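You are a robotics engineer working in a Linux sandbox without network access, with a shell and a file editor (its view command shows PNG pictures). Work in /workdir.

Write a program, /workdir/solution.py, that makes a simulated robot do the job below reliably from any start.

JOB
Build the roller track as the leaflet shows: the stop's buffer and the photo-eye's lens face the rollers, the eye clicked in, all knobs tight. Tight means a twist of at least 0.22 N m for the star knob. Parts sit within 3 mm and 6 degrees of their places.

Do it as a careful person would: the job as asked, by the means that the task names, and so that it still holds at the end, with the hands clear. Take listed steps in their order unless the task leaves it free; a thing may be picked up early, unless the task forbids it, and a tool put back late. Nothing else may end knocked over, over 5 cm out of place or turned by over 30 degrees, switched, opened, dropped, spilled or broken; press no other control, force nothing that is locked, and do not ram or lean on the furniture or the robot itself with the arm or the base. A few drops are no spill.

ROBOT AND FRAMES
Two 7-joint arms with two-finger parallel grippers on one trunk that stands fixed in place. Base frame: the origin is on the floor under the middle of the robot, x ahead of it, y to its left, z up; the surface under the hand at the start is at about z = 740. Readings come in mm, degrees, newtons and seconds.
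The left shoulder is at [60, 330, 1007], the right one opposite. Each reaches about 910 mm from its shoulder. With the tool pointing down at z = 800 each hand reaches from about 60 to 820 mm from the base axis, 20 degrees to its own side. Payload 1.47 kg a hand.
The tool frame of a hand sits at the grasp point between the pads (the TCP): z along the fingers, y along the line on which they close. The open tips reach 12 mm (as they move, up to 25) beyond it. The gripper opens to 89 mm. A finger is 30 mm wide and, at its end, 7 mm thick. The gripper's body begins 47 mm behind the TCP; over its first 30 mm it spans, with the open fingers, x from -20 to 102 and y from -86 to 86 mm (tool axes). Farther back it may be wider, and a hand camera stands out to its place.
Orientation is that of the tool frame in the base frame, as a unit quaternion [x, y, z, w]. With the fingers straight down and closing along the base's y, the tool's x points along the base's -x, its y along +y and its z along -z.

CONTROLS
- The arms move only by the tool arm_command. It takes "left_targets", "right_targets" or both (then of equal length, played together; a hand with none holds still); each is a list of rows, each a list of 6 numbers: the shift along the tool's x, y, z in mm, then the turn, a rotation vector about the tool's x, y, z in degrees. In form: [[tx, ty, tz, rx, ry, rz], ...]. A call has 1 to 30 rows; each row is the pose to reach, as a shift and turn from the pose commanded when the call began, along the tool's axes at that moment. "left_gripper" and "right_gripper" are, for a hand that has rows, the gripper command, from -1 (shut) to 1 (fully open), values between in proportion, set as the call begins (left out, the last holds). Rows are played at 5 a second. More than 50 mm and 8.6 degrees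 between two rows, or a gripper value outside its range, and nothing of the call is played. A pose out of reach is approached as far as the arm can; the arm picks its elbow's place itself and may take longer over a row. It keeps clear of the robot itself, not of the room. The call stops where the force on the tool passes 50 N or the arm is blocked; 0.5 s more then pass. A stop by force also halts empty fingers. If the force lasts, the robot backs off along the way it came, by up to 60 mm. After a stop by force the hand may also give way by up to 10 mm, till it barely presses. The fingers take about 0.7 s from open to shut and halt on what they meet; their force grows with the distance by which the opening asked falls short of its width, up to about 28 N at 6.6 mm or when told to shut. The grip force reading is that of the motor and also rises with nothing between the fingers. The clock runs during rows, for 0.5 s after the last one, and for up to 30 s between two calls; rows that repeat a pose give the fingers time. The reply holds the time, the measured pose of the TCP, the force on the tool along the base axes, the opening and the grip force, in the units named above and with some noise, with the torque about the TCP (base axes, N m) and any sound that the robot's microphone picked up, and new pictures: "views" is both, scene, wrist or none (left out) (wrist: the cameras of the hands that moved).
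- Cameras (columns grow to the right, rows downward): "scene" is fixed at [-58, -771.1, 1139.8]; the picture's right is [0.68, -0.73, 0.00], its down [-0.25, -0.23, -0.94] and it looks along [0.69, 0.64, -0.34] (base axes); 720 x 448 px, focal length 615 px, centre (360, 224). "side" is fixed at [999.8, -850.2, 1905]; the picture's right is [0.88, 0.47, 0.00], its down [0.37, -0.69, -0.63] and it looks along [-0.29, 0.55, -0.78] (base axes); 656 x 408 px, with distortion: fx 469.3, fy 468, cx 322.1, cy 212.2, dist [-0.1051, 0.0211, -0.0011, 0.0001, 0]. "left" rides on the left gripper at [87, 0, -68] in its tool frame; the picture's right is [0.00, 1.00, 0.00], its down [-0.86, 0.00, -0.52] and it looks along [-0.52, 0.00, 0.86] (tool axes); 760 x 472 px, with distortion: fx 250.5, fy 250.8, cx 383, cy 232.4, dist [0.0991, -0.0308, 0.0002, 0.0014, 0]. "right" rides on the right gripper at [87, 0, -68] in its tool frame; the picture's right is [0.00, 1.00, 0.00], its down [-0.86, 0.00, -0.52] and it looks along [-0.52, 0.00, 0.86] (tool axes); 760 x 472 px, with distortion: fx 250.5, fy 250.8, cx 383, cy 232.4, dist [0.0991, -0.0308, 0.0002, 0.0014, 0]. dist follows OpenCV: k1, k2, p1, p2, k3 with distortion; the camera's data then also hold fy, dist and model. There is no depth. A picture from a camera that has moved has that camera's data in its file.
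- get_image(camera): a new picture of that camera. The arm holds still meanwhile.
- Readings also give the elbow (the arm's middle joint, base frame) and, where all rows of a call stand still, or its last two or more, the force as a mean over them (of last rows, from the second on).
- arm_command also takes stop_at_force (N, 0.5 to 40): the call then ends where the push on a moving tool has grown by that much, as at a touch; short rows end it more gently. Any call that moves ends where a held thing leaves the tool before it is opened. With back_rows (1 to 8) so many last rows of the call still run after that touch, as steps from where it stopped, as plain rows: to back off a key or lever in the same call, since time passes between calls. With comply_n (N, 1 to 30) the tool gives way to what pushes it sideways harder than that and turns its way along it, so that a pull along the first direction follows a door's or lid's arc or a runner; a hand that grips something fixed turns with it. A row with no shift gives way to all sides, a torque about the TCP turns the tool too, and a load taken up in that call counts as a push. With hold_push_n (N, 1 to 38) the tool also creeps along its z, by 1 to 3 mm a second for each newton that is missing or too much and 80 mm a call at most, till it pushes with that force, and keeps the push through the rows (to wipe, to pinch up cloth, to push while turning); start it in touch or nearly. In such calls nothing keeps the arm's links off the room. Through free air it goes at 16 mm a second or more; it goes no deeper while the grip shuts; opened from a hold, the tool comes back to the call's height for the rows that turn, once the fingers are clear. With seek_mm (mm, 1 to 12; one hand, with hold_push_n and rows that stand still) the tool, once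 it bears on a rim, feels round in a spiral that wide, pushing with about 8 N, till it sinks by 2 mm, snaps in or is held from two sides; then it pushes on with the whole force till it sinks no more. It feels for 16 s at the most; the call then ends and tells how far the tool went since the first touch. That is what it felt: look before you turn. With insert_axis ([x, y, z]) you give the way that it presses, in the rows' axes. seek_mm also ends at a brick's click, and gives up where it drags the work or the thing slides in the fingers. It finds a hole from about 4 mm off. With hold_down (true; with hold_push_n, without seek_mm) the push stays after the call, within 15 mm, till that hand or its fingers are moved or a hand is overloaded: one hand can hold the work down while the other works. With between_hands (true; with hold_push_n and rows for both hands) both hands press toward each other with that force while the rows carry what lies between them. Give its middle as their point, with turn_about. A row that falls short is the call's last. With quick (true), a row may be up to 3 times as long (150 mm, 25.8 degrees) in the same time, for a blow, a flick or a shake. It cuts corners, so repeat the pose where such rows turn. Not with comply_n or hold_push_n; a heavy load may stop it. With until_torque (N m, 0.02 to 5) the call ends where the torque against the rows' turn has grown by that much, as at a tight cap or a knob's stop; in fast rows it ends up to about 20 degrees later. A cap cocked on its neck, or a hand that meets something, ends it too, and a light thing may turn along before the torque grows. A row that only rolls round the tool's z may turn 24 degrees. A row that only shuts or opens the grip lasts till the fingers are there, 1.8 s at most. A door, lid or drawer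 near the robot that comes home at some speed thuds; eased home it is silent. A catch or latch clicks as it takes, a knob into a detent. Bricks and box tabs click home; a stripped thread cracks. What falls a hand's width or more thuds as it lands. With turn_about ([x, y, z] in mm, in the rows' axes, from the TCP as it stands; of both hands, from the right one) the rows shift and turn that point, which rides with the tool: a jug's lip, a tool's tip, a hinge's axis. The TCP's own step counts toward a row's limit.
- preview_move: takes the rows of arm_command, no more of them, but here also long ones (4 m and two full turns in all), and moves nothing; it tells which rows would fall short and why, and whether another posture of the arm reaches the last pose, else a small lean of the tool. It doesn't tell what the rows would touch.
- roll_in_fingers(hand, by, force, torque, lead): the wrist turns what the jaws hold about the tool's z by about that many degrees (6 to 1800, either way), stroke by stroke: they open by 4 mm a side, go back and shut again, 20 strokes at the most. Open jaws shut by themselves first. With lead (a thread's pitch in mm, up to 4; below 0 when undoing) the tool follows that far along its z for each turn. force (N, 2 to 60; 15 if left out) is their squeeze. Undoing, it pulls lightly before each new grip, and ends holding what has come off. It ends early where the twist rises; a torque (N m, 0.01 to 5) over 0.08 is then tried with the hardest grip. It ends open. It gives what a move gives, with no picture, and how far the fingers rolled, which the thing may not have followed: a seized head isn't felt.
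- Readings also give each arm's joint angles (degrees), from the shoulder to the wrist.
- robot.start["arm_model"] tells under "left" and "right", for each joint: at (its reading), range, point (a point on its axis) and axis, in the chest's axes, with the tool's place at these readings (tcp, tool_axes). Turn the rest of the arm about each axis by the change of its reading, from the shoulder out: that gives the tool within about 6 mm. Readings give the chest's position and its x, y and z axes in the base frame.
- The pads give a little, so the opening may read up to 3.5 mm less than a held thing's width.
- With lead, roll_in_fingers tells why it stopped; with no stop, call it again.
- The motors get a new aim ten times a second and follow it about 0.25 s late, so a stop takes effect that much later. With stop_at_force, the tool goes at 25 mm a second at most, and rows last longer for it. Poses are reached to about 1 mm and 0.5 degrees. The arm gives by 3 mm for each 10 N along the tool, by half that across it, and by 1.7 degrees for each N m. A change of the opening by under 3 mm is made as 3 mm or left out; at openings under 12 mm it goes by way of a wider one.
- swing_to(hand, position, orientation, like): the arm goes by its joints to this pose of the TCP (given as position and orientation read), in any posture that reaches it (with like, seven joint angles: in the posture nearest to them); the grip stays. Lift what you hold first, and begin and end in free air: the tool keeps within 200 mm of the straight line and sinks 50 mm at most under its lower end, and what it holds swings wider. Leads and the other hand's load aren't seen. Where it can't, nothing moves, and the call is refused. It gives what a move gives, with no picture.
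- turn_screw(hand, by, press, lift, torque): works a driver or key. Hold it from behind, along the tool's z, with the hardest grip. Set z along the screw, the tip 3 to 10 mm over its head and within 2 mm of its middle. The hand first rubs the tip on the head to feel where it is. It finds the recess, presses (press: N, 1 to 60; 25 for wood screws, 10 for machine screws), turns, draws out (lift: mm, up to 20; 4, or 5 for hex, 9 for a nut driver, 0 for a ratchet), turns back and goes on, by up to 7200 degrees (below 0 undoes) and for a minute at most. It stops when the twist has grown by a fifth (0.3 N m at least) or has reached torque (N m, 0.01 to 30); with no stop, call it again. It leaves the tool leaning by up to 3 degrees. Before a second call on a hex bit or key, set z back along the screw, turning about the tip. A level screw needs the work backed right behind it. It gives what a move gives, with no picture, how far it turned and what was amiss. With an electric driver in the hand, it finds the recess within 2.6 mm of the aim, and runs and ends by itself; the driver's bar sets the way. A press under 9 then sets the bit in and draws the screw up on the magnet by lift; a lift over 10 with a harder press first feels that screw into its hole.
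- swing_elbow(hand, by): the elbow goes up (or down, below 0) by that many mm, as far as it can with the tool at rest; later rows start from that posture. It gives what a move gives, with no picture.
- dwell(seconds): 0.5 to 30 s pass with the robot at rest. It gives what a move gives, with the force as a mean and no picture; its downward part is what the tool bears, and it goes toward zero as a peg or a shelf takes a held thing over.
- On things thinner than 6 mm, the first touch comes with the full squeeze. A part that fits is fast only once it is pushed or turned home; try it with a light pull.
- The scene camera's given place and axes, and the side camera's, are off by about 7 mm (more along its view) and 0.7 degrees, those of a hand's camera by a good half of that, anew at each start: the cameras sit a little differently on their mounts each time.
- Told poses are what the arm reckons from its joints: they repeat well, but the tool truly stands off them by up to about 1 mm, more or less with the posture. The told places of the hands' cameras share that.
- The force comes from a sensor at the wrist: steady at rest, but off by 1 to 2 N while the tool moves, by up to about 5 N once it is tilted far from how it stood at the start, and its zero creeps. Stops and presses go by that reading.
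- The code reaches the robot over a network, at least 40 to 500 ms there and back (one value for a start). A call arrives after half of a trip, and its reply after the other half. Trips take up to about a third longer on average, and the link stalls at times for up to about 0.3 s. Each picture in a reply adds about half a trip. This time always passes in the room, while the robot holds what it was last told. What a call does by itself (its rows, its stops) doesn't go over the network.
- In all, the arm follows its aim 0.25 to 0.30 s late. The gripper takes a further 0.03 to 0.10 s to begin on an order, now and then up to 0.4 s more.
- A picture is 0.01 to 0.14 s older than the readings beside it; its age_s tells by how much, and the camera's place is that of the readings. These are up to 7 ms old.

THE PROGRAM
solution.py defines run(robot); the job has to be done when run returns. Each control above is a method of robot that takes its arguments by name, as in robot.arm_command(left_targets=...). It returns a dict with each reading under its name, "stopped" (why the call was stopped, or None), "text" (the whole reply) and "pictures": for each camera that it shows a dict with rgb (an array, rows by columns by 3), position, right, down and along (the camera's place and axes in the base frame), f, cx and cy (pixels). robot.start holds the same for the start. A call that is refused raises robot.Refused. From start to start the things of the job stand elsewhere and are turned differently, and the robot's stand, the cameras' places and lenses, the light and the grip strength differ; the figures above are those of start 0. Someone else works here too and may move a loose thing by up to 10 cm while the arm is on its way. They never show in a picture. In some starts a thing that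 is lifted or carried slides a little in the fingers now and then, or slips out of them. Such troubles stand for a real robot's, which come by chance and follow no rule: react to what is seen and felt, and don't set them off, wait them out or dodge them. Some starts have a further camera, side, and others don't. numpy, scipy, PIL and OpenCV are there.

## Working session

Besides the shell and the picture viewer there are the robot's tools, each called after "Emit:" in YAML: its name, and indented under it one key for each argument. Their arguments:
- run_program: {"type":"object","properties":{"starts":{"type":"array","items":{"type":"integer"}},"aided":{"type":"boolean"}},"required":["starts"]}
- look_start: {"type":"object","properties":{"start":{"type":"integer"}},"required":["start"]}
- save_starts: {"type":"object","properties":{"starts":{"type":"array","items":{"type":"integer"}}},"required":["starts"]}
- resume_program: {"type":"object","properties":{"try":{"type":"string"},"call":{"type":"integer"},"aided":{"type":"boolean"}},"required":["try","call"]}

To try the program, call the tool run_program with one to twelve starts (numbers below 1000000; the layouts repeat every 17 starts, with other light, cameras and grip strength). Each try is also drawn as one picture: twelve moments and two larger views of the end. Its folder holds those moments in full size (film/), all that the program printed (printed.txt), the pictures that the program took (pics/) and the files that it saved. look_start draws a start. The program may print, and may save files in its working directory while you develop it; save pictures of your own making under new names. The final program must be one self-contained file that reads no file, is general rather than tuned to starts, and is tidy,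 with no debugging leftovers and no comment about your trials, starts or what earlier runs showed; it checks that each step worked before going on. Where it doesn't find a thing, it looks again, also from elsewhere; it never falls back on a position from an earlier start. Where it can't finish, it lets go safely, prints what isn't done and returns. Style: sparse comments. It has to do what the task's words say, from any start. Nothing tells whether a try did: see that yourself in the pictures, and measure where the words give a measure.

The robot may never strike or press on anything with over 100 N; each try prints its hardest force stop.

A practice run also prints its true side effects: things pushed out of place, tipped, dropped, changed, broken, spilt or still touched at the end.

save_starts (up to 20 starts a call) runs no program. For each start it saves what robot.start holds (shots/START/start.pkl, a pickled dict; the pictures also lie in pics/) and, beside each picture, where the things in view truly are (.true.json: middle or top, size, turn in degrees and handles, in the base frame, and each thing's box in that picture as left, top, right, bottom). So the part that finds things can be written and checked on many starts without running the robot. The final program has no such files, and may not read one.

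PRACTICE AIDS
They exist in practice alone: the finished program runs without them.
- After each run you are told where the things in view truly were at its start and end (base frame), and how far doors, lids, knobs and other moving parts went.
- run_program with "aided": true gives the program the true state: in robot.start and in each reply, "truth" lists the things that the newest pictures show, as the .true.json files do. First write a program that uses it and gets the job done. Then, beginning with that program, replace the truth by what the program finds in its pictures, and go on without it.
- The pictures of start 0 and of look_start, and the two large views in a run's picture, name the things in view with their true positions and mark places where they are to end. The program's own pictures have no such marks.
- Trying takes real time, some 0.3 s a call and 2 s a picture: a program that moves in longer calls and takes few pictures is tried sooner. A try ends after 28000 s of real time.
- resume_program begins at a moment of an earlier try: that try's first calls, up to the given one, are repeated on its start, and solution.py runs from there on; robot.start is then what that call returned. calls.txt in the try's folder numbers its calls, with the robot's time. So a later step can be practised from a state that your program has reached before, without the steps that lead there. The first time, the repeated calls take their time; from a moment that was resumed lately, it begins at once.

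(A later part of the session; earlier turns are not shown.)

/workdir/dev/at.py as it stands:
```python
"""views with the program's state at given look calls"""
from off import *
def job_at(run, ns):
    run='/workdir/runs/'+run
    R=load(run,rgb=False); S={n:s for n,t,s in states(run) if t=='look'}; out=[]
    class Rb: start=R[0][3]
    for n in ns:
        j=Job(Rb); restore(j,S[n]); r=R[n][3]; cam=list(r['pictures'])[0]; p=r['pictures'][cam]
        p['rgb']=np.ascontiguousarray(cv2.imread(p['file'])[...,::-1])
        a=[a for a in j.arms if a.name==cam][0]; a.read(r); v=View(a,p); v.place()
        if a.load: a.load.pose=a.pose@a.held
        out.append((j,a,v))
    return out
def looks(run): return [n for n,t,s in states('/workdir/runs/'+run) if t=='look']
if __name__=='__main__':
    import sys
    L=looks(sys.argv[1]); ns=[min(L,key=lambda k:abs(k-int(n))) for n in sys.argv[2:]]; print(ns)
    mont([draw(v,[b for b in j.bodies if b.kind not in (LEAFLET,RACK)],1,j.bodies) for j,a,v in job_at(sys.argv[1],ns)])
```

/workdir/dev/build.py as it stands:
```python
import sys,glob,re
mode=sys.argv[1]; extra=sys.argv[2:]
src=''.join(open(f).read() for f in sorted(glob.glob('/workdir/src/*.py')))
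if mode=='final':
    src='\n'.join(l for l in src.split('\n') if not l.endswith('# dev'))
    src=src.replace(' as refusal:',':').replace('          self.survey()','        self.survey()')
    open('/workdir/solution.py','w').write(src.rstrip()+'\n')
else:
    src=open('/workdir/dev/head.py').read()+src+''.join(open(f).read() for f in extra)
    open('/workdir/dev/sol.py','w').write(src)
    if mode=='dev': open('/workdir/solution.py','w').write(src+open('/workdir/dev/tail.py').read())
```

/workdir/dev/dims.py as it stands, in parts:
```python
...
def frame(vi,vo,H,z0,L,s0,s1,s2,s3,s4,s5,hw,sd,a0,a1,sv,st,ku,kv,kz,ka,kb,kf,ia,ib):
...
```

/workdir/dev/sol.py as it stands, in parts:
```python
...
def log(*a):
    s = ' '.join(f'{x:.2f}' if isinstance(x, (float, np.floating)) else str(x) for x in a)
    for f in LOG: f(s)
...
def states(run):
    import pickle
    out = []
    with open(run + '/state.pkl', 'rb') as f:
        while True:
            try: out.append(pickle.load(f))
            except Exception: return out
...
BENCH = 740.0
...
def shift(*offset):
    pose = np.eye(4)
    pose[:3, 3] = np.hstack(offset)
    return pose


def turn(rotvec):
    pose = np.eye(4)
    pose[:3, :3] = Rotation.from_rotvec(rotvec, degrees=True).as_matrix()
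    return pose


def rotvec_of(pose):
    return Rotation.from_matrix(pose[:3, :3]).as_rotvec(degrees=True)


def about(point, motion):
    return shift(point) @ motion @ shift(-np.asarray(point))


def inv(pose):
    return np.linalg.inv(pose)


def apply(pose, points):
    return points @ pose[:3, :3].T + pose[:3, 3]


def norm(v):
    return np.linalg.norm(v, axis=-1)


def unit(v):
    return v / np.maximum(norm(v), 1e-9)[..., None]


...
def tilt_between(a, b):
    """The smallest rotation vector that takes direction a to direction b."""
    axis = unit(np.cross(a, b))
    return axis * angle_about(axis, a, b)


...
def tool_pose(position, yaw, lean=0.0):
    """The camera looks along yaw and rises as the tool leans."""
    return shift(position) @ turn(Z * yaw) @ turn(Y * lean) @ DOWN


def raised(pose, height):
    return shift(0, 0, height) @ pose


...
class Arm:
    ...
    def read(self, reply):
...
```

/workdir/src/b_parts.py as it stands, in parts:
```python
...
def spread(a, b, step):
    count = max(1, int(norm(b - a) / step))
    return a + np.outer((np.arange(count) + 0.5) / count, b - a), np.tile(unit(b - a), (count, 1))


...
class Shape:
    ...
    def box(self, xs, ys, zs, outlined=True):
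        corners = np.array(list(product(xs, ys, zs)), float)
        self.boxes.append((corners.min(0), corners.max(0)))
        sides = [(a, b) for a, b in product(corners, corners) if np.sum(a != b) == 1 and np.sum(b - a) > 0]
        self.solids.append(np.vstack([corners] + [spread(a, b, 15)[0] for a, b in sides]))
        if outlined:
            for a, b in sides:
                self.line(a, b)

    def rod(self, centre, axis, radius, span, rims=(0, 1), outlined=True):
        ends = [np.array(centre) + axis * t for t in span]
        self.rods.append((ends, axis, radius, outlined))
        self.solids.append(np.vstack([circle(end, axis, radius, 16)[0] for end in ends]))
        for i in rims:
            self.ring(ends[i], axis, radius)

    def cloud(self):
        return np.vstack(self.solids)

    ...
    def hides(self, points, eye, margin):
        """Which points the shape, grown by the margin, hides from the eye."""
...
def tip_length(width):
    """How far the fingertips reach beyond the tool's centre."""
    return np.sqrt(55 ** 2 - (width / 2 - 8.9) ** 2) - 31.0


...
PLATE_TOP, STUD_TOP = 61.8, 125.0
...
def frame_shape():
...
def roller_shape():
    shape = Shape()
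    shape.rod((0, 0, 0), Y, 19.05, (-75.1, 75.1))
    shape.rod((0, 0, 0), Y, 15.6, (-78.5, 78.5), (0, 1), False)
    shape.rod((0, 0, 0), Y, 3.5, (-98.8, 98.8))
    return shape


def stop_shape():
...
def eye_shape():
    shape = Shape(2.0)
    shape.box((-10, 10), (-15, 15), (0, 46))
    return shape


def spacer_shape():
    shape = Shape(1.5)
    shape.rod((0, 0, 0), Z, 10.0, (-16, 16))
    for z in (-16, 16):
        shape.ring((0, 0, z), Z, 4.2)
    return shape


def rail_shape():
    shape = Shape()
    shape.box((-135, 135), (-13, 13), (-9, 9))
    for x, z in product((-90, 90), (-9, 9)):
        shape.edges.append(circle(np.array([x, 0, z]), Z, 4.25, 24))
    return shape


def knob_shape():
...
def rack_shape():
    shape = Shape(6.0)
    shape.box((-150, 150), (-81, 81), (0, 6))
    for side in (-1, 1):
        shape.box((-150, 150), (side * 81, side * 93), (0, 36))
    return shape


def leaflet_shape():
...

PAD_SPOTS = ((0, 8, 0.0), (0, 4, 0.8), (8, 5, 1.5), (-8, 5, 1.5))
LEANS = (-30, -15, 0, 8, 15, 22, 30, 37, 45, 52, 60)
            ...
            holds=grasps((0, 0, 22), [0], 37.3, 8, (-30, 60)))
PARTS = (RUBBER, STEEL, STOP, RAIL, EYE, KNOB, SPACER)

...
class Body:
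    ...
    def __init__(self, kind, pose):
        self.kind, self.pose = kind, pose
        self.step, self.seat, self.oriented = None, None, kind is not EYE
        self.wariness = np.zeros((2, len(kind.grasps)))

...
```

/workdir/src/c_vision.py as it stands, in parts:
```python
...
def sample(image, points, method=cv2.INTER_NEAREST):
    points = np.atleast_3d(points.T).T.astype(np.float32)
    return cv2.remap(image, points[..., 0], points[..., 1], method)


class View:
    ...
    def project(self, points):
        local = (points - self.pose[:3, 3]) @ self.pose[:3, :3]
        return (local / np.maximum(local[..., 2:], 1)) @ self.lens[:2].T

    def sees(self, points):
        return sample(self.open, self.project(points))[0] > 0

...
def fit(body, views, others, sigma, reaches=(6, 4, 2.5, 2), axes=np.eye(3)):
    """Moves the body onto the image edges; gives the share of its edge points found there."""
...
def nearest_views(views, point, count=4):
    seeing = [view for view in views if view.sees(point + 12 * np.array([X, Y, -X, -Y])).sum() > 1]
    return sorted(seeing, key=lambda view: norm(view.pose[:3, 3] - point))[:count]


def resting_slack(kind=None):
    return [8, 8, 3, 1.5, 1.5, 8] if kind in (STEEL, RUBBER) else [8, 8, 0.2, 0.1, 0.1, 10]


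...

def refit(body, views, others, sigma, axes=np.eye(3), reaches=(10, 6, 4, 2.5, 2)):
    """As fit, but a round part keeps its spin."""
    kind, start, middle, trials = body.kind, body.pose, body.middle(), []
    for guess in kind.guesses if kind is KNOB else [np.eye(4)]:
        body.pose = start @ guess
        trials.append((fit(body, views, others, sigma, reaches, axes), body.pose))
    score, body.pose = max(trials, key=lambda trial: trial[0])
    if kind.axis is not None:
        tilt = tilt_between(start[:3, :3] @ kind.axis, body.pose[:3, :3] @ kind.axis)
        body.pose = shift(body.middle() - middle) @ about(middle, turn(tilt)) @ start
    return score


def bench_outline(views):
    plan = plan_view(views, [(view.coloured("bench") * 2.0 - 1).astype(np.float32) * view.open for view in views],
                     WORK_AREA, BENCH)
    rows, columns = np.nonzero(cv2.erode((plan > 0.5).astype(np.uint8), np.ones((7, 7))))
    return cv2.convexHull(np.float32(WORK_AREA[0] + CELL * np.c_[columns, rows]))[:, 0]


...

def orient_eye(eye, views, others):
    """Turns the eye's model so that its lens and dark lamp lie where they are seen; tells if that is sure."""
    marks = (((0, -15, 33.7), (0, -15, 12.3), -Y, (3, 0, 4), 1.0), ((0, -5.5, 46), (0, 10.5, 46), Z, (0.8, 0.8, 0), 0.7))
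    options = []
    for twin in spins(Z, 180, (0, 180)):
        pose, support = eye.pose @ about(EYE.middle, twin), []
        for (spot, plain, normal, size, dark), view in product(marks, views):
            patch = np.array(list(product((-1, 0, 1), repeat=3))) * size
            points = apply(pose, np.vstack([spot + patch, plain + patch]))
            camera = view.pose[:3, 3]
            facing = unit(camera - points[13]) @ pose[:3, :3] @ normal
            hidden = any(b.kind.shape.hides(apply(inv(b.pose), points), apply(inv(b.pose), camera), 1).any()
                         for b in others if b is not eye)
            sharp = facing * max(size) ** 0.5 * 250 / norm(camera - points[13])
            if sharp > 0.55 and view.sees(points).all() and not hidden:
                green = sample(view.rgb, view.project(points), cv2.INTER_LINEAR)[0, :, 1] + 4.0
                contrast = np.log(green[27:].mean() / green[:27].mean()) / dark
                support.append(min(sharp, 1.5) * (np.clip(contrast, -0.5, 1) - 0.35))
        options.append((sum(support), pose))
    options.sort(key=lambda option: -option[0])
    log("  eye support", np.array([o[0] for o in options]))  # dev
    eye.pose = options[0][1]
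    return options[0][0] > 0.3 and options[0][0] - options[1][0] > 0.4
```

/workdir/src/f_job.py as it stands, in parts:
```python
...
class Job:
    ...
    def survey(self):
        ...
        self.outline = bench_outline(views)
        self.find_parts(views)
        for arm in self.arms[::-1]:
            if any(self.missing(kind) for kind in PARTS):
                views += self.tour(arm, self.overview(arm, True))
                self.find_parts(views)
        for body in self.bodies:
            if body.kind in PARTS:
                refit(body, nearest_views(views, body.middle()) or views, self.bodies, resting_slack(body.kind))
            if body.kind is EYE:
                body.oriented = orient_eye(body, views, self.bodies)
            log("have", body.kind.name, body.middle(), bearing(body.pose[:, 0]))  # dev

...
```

View /workdir/v/a.png

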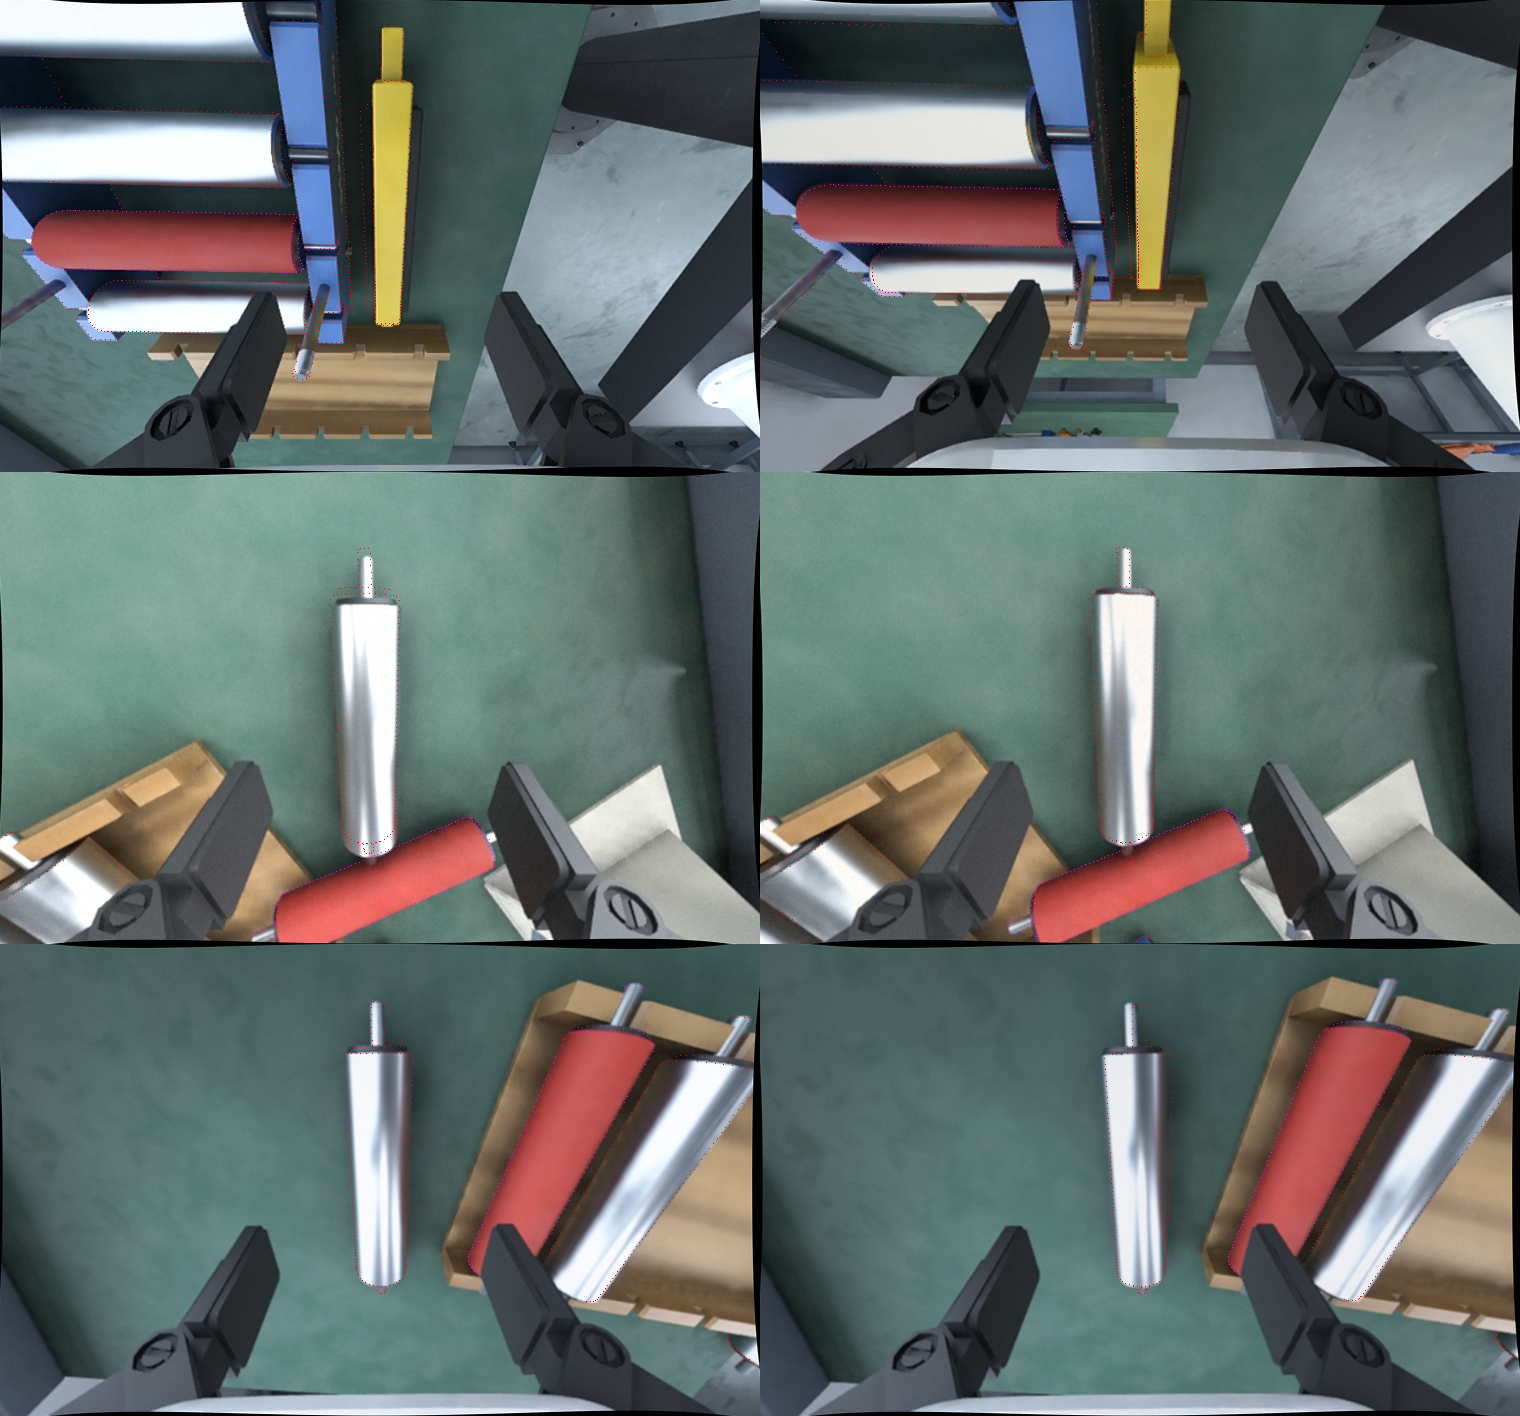

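```bash
cd /workdir; cp -r src src_012; python3 - <<'EOF'
def sub(path, old, new, count=1):
    s=open(path).read(); assert old in s, old; open(path,'w').write(s.replace(old,new,count))
B='src/b_parts.py'; C='src/c_vision.py'
sub(B,'''    count = max(1, int(norm(b - a) / step))
''','''    count = max(1, int(6 * np.sqrt(norm(b - a)) / step))
''')
sub(B,"[spread(a, b, 15)[0] for a, b in sides]","[np.linspace(a, b, int(norm(b - a) / 15) + 2)[1:-1] for a, b in sides]")
sub(B,'''    shape.rod((0, 0, 0), Y, 3.5, (-98.8, 98.8))
''','''    shape.rod((0, 0, 0), Y, 3.5, (-98.8, -78.5), (0,))
    shape.rod((0, 0, 0), Y, 3.5, (78.5, 98.8), (1,))
''')
s=open(B).read()
a=s.index('PAD_SPOTS ='); b=s.index('PARTS = (RUBBER')
s=s[:a]+'''# Where on the pads a part is taken: offset across the finger, depth from its tip, and cost.
PAD_SPOTS = ((0, 19, 0.0), (0, 13, 0.3), (0, 8, 1.0), (0, 4, 2.0), (0, 1.5, 3.5), (8, 11, 1.8), (8, 5, 2.7), (-8, 5, 2.7))
LEANS = (-30, -15, 0, 8, 15, 22, 30, 37, 45, 52, 60)


def grasps(point, yaws, width, best_lean=0, leans=(-15, 45), cost=0.0, turned=(0, 0, 0), centre=(0, 0, 0)):
    """Tool poses in a part's frame: from above it, leaning about the line on which the fingers close."""
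    return [(about(centre, turn(turned)) @ tool_pose(point, yaw, lean) @ shift(x, 0, depth - tip_length(width)), width,
             cost + extra + ((lean - best_lean) / 28) ** 2 + max(-lean, 0) / 30)
            for yaw, lean, (x, depth, extra) in product(yaws, LEANS, PAD_SPOTS) if leans[0] <= lean <= leans[1]]


class Kind:
    """A sort of thing on the bench.

    rests: the ways it may lie, the usual one first. twins: turns that leave it the same.
    yaws: the range in which to look for it. guesses: placings that its colours cannot tell apart.
    marks: dark spots that tell its flips apart. entry: the height over its seat at which it first
    meets the frame. caught: the height from which it would drop into its seat.
    brink: a tilt from which it falls the right way up."""

    def __init__(self, name, count, shape, colour, rests=((0, 0, 0),), holds=(), twins=(np.eye(4),), axis=None,
                 yaws=(0, 180), guesses=(np.eye(4),), height=None, marks=(), flips=(), entry=0, caught=0, brink=None):
        self.name, self.count, self.shape, self.colour = name, count, shape, colour
        self.axis, self.yaws, self.guesses, self.height, self.marks = axis, yaws, guesses, height, marks
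        self.entry, self.caught = entry, caught
        self.cloud = shape.cloud()
        self.middle = (self.cloud.min(0) + self.cloud.max(0)) / 2
        size = np.ptp(self.cloud, axis=0)
        self.length = (size > 150) * (size == size.max()) * 1.0
        self.rests = [self.resting(turn(rest)) for rest in rests]
        self.brink = brink and self.resting(turn(brink))
        self.twins, self.flips = (np.array([about(self.middle * Z, t) for t in turns]) for turns in (twins, flips))
        self.grasps, self.widths, self.costs = map(np.array, zip(*holds)) if holds else ([], [], [])

    def resting(self, pose):
        """The pose, shifted onto the bench at the origin."""
        return shift(-apply(pose, self.middle)[:2], BENCH - apply(pose, self.cloud)[:, 2].min()) @ pose


def spins(axis, step, flips=(0,)):
    return [turn(X * flip) @ turn(axis * angle) for flip in flips for angle in range(0, 360, step)]


def roller_kind(name, count, colour):
    holds = [g for y in (0, -20, 20) for g in grasps((0, y, 2), [90], 38, 12, cost=abs(y) / 8)]
    kind = Kind(name, count, roller_shape(), colour, holds=holds, twins=spins(Y, 10, (0, 180)), axis=Y, entry=24, caught=7)
    kind.rests.append(raised(kind.rests[0], 11))
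    return kind


def eye_grasps():
    holds = grasps((0, 0, 36), (90, 270), 20, 15)
    for x in (0, -3, 3):
        holds += grasps((x, 0, 36), (0, 180), 30, 15, (-30, 60), abs(x) / 6)
    for angle, (yaws, width) in product((-90, 90), (((0, 180), 30), ((90, 270), 46))):
        holds += grasps((0, 0, 26), yaws, width, 0, (0, 60), 0, Y * angle, (0, 0, 23))
    return holds


FRAME = Kind("track frame", 1, frame_shape(), "blue", yaws=(-180, 0), height=PLATE_TOP,
             guesses=[turn(Z * yaw) @ shift(x, 0, 0) for yaw in (0, 180) for x in (0, -60, 60)])
FRAME.rests = [shift(0, 0, BENCH)]
RACK = Kind("roller rack", 1, rack_shape(), "wood")
LEAFLET = Kind("leaflet", 1, leaflet_shape(), "pale", yaws=(-40, 40), height=20,
               guesses=[shift(12, y, 0) for y in range(-100, 101, 25)])
STEEL, RUBBER = roller_kind("steel roller", 4, "grey"), roller_kind("rubber roller", 1, "red")
STOP = Kind("end stop", 1, stop_shape(), "yellow", [(0, 0, 0), (0, 90, 0), (0, -96, 0)], entry=36, caught=10,
            guesses=spins(Z, 180), flips=spins(Z, 180),
            marks=[((-14.8, y, 55), (-9, y, 28), -X, (0, 12, 4), 1.0) for y in (-40, 0, 40)],
            holds=[g for y in (0, -25, 25) for g in grasps((-2.9, y, 55), (90, 270), 23.8, 10, cost=abs(y) / 8)])
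EYE = Kind("photo-eye", 1, eye_shape(), "orange", [(0, 90, 0), (0, 0, 0), (90, 0, 0)], eye_grasps(), entry=10, caught=6.5,
           flips=spins(Z, 180, (0, 180)),
           marks=[((0, -15, 33.7), (0, -15, 12.3), -Y, (3, 0, 4), 1.0), ((0, -5.5, 46), (0, 10.5, 46), Z, (0.8, 0.8, 0), 0.7)])
SPACER = Kind("spacer", 4, spacer_shape(), "grey", [(0, 0, 0), (90, 0, 0)], axis=Z, entry=63, caught=20,
              twins=spins(Z, 15, (0, 180)),
              holds=grasps((0, 0, 8), [0], 20, 20, (-30, 60)) + grasps((0, 0, 3), [0], 32, 0, (0, 30), 1, X * 90))
RAIL = Kind("guide rail", 2, rail_shape(), "pale", [(0, 0, 0), (90, 0, 0)], entry=31, caught=10, brink=(44, 0, 0),
            twins=spins(Z, 180, (0, 180)),
            holds=[g for x in (0, -20, 20) for g in grasps((x, 0, 2.5), [0], 26, 8, cost=abs(x) / 8)]
            + grasps((0, 0, 5), [0], 18, 0, (0, 30), 0, X * 90))
KNOB = Kind("star knob", 4, knob_shape(), "dark", [(0, 0, 0), (63, 0, 0), (180, 0, 0)], axis=Z, entry=5.8, caught=3,
            twins=spins(Z, 15), guesses=[turn(Z * yaw) for yaw in (0, 17, 34)], brink=(90, 0, 0),
            holds=grasps((0, 0, 22), [0], 37.3, 8, (-30, 60))
            + grasps((0, 0, 10), [0], 37.3, 30, (30, 60), 0, X * 180, (0, 0, 15)))
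'''+s[b:]
s=s.replace("None, None, kind is not EYE","None, None, not kind.marks")
open(B,'w').write(s)

s=open(C).read()
a=s.index('def refit('); b=s.index('def bench_outline')
s=s[:a]+'''def refit(body, views, others, sigma, axes=np.eye(3), reaches=(10, 6, 4, 2.5, 2), slides=(0, -9, 9)):
    """As fit, but from several beginnings; a round part keeps its spin."""
    kind, start, middle, trials = body.kind, body.pose, body.middle(), []
    for guess in kind.guesses if kind is KNOB else [shift(s * kind.length) for s in slides[:3 if kind.length.any() else 1]]:
        body.pose = start @ guess
        trials.append((fit(body, views, others, sigma, reaches, axes), body.pose))
    score, body.pose = max(trials, key=lambda trial: trial[0])
    if kind.axis is not None:
        tilt = tilt_between(start[:3, :3] @ kind.axis, body.pose[:3, :3] @ kind.axis)
        body.pose = shift(body.middle() - middle) @ about(middle, turn(tilt)) @ start
    body.pose = raised(body.pose, max(BENCH - apply(body.pose, kind.cloud)[:, 2].min(), 0))
    return score


def fit_in_hand(body, view, pad):
    """Finds a held part: it may sit firm, have sunk, or have slewed about the pads as well."""
    kind, nominal, closing = body.kind, body.pose, view.tool[:3, 1]
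    level = unit(np.cross(closing, Z))
    axes, spin = np.c_[level, closing, np.cross(level, closing)], 12 if kind is KNOB else 0.5
    tries = [(0, 0, 0, (1, 0.5, 1.2, 0.4, 1.5, spin), 0)]
    tries += [(0, drop, 0, (0.9, 0.5, 4, 0.4, 1.5, spin), 0.04) for drop in (3, 8, 14)]
    tries += [(along, drop, angle, (4, 0.5, 4, 0.5, 6, spin), 0.1) for along, drop, angle in
              product((0, -8, 8) if kind.length.any() else (0,), (0, 6, 12), (0, -9, 9, -20, 20, -32, 32))]
    best = -np.inf, 0, nominal
    for along, drop, angle, slack, handicap in tries:
        if best[0] > 0.86 - handicap:
            break
        body.pose = start = shift(axes @ [along, 0, -drop]) @ about(pad, turn(closing * angle)) @ nominal
        score = refit(body, [view], [], slack, axes, (8, 4, 2.5, 2), (0,))
        moved = np.r_[(body.middle() - apply(start, kind.middle)) @ axes, rotvec_of(body.pose @ inv(start)) @ axes]
        merit = score - handicap - abs(angle) / 400 - 0.015 * np.sum((moved / slack) ** 2)
        best = max(best, (merit, score, body.pose), key=lambda trial: trial[0])
        log("   ? hand", (along, drop, angle), score, merit, moved)  # dev
    body.pose = best[2]
    return best[1]


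'''+s[b:]
a=s.index('def orient_eye(')
s=s[:a]+'''def orient(body, views, others):
    """Flips the model so that its dark marks lie where they are seen; tells if that is sure."""
    options = []
    for flip in body.kind.flips:
        pose, support = body.pose @ flip, 0.0
        for (spot, plain, normal, size, dark), view in product(body.kind.marks, views):
            patch = np.array(list(product((-1, 0, 1), repeat=3))) * size
            points = apply(pose, np.vstack([spot + patch, plain + patch]))
            camera = view.pose[:3, 3]
            facing = unit(camera - points[13]) @ pose[:3, :3] @ normal
            sharp = facing * min(max(size), 4) ** 0.5 * 250 / norm(camera - points[13])
            if sharp > 0.55 and view.sees(points).all() and not any(
                    b.kind.shape.hides(apply(inv(b.pose), points), apply(inv(b.pose), camera), 1).any()
                    for b in others if b is not body):
                green = sample(view.rgb, view.project(points), cv2.INTER_LINEAR)[0, :, 1] + 4.0
                contrast = np.log(green[27:].mean() / green[:27].mean()) / dark
                support += min(sharp, 1.5) * (np.clip(contrast, -0.5, 1) - 0.35)
        options.append((support, pose))
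    options.sort(key=lambda option: -option[0])
    log("  support", body.kind.name, np.array([o[0] for o in options]), rotvec_of(inv(body.pose) @ options[0][1]).round())  # dev
    lead = options[0][0] - options[1][0]
    if lead > 0:
        body.pose = options[0][1]
    return lead > 0.4 and (options[0][0] > 0.3 or len(options) == 2)

'''
open(C,'w').write(s)
J='src/f_job.py'
sub(J,'''                refit(body, nearest_views(views, body.middle()) or views, self.bodies, resting_slack(body.kind))
            if body.kind is EYE:
                body.oriented = orient_eye(body, views, self.bodies)
''','''                body.oriented = body.oriented or orient(body, views, self.bodies)
                refit(body, nearest_views(views, body.middle()) or views, self.bodies, resting_slack(body.kind))
''')
EOF
python3 dev/build.py lib; cd dev; cat > inh2.py <<'EOF'
from at import *
import sys,time,re
tot={}
for run in sys.argv[1:]:
    S=[(n,s) for n,t,s in states('/workdir/runs/'+run) if t=='look' and any(a['load'] is not None for a in s['arms'])]
    txt=open('/workdir/runs/'+run+'/log.txt').read()
    end=int((re.findall(r'\[(\d+) \d+\] SETBACK the star knob does',txt)+[9999])[0])
    print(run)
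    for n,s in S:
        if n>end: break
        (j,a,v),=job_at(run,[n]); b=a.load; nom=b.pose; t=time.time()
        sc=fit_in_hand(b,v,apply(a.pose,Z*(tip_length(a.load_width)-6)))
        cl=a.pose[:3,1]; lv=unit(np.cross(cl,Z)); ax=np.c_[lv,cl,np.cross(lv,cl)]
        d=(b.middle()-apply(nom,b.kind.middle))@ax; r=rotvec_of(b.pose@inv(nom))@ax
        old=re.findall(r'\[%d \d+\]   load ([01].*)'%n,txt); left=re.findall(r'\[%d \d+\]   lowered .* left (\S+)'%(n+2),txt)
        tot.setdefault(b.kind.name,[]).append(np.r_[sc,d,r[1],time.time()-t])
        if norm(d)>2 or abs(r[1])>2.5 or sc<.55: print('  ',n,b.kind.name,'%.2f'%sc,d,'%.1f'%r[1],'| old',old,left)
for k,v in tot.items(): v=np.array(v); print(k,len(v),'median',np.median(v,0),'spread',np.percentile(v,84,0)/2-np.percentile(v,16,0)/2,'min',v[:,0].min().round(2))
EOF
(python3 inh2.py 012_start78 012_start83 012_start81 012_start82 > /tmp/a.txt &  python3 inh2.py 012_start73 012_start84 012_start75 010_start68 010_start70 > /tmp/b.txt; wait); cat /tmp/a.txt /tmp/b.txt | cut -c1-170
```

```text
012_start78
   88 steel roller 0.74 [ 0.1   0.43 -4.41] 0.3 | old ['0.64 [ 0.07 -0.01  0.59] [-0.   -0.39  0.01]'] ['4.69']
   94 steel roller 0.76 [ 0.22  0.36 -3.37] 0.3 | old ['0.66 [-0.11  0.    0.42] [-0.   -0.26  0.02]'] ['4.15']
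   100 steel roller 0.75 [ 0.11  0.39 -3.31] 0.4 | old ['0.65 [0.02 0.   0.3 ] [-0.   -0.04  0.01]'] ['3.84']
   106 steel roller 0.72 [ 0.07  0.4  -2.98] 0.3 | old ['0.65 [0.05 0.   0.18] [-0.   -0.11  0.01]'] ['3.61']
   112 steel roller 0.74 [ 0.14  0.35 -2.84] 0.4 | old ['0.66 [-0.03  0.02  0.1 ] [-0.    0.05  0.02]'] ['3.30']
   199 end stop 0.89 [  7.24   0.08 -14.92] -1.9 | old ['0.58 [2.15 0.44 3.28] [ 0.31 -3.98 -0.05]'] []
   201 end stop 0.91 [ 10.78  -0.39 -13.23] -0.6 | old ['0.58 [-0.03  0.02  0.08] [ 0.02  0.22 -0.02]'] ['18.91']
   207 end stop 0.88 [23.92 -0.25 -9.55] -29.5 | old ['0.32 [-0.49 -0.   -0.05] [-0.    0.16  0.01]'] ['17.62']
   213 end stop 0.85 [23.29 -0.26 -9.09] -29.9 | old ['0.32 [ 0.1  -0.01 -0.02] [-0.01 -0.16  0.01]'] ['18.12']
   219 end stop 0.41 [12.53  0.12 -7.15] -10.1 | old [] []
012_start83
   69 steel roller 0.76 [-0.03  0.38 -2.71] 0.5 | old ['0.69 [-0.87  0.25  0.8 ] [-0.04  0.21  0.09]'] ['0.28']
   259 guide rail 0.87 [-0.03 -0.13 -3.11] 0.3 | old ['0.88 [-0.2  -0.    0.54] [-0.   -1.41  0.01]'] ['4.33']
012_start81
   203 spacer 0.70 [-0.08  0.01 -3.67] -0.0 | old ['0.68 [ 0.11 -0.   -0.17] [-0.   -0.02 -0.  ]'] []
   274 guide rail 0.79 [-7.19 -0.05  1.3 ] -0.0 | old ['0.81 [ 0.21 -0.01 -0.39] [-0.    0.54  0.  ]'] ['30.92']
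012_start82
   180 spacer 0.78 [ 0.58  0.01 -2.49] -0.0 | old ['0.79 [-0.38  0.   -0.24] [ 0.  -0.3  0. ]'] ['0.07']
steel roller 21 median [ 0.79  0.1   0.36 -0.45  0.25  0.03] spread [0.04 0.2  0.26 1.87 0.2  0.17] min 0.71
rubber roller 4 median [ 0.78 -0.11  0.32 -0.55 -0.07  0.03] spread [0.08 0.21 0.31 0.33 0.43 0.09] min 0.6
guide rail 11 median [ 0.82 -0.03 -0.12  0.02 -0.07  0.02] spread [0.05 0.29 0.18 0.75 0.2  0.09] min 0.72
end stop 8 median [ 0.85  9.01 -0.05 -8.12 -1.47  0.25] spread [ 0.03 10.75  0.19  6.25 13.32  0.14] min 0.41
photo-eye 7 median [ 0.94  0.13  0.04 -0.74 -0.25  0.01] spread [0.01 0.2  0.09 0.19 0.29 0.  ] min 0.91
spacer 14 median [ 0.76  0.28 -0.01  0.08 -0.55  0.09] spread [0.05 0.53 0.11 0.54 0.41 0.04] min 0.68
star knob 3 median [ 0.77  0.18 -0.06  0.04 -0.37  0.07] spread [0.03 0.31 0.11 0.4  0.35 0.12] min 0.72
012_start73
   130 photo-eye 0.94 [ 2.93 -0.01 -2.15] -2.5 | old ['0.99 [-3.02  0.    2.2 ] [-0.01 -2.42  0.  ]'] []
012_start84
   221 spacer 0.84 [ 0.84  0.04 -0.12] -3.6 | old ['0.73 [ 2.63 -0.   -2.27] [-0.01 -1.6  -0.  ]'] ['2.04']
012_start75
010_start68
010_start70
   125 photo-eye 0.96 [ 3.29  0.02 -1.86] -2.2 | old ['0.98 [-3.24  0.    1.82] [ 0.05 -2.13 -0.06]'] []
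   448 star knob 0.67 [-1.04  0.23  1.33] -2.7 | old ['0.72 [ 0.69  0.33 -1.6 ] [ 0.26 -2.82 -0.07]'] ['1.60']
steel roller 20 median [0.81 0.2  0.09 0.13 0.09 0.03] spread [0.05 0.36 0.12 0.34 0.25 0.18] min 0.69
rubber roller 5 median [ 0.76 -0.3   0.06 -0.26 -0.35  0.4 ] spread [0.04 0.16 0.12 0.38 0.21 0.08] min 0.69
end stop 5 median [ 0.87  0.29 -0.06 -0.   -0.19  0.01] spread [0.02 0.15 0.17 0.25 0.14 0.  ] min 0.84
photo-eye 12 median [ 0.92  0.44 -0.05 -0.56 -0.46  0.01] spread [0.06 0.71 0.12 0.51 0.73 0.01] min 0.77
spacer 23 median [ 0.81  0.21 -0.09  0.07 -0.66  0.02] spread [0.05 0.37 0.11 0.38 0.28 0.04] min 0.72
guide rail 8 median [ 0.8  -0.05 -0.02  0.25  0.06  0.02] spread [0.09 0.39 0.18 0.1  0.12 0.09] min 0.66
star knob 11 median [ 0.74  0.08  0.07  0.21 -0.52  0.39] spread [0.04 0.39 0.15 0.21 0.26 0.07] min 0.67
```

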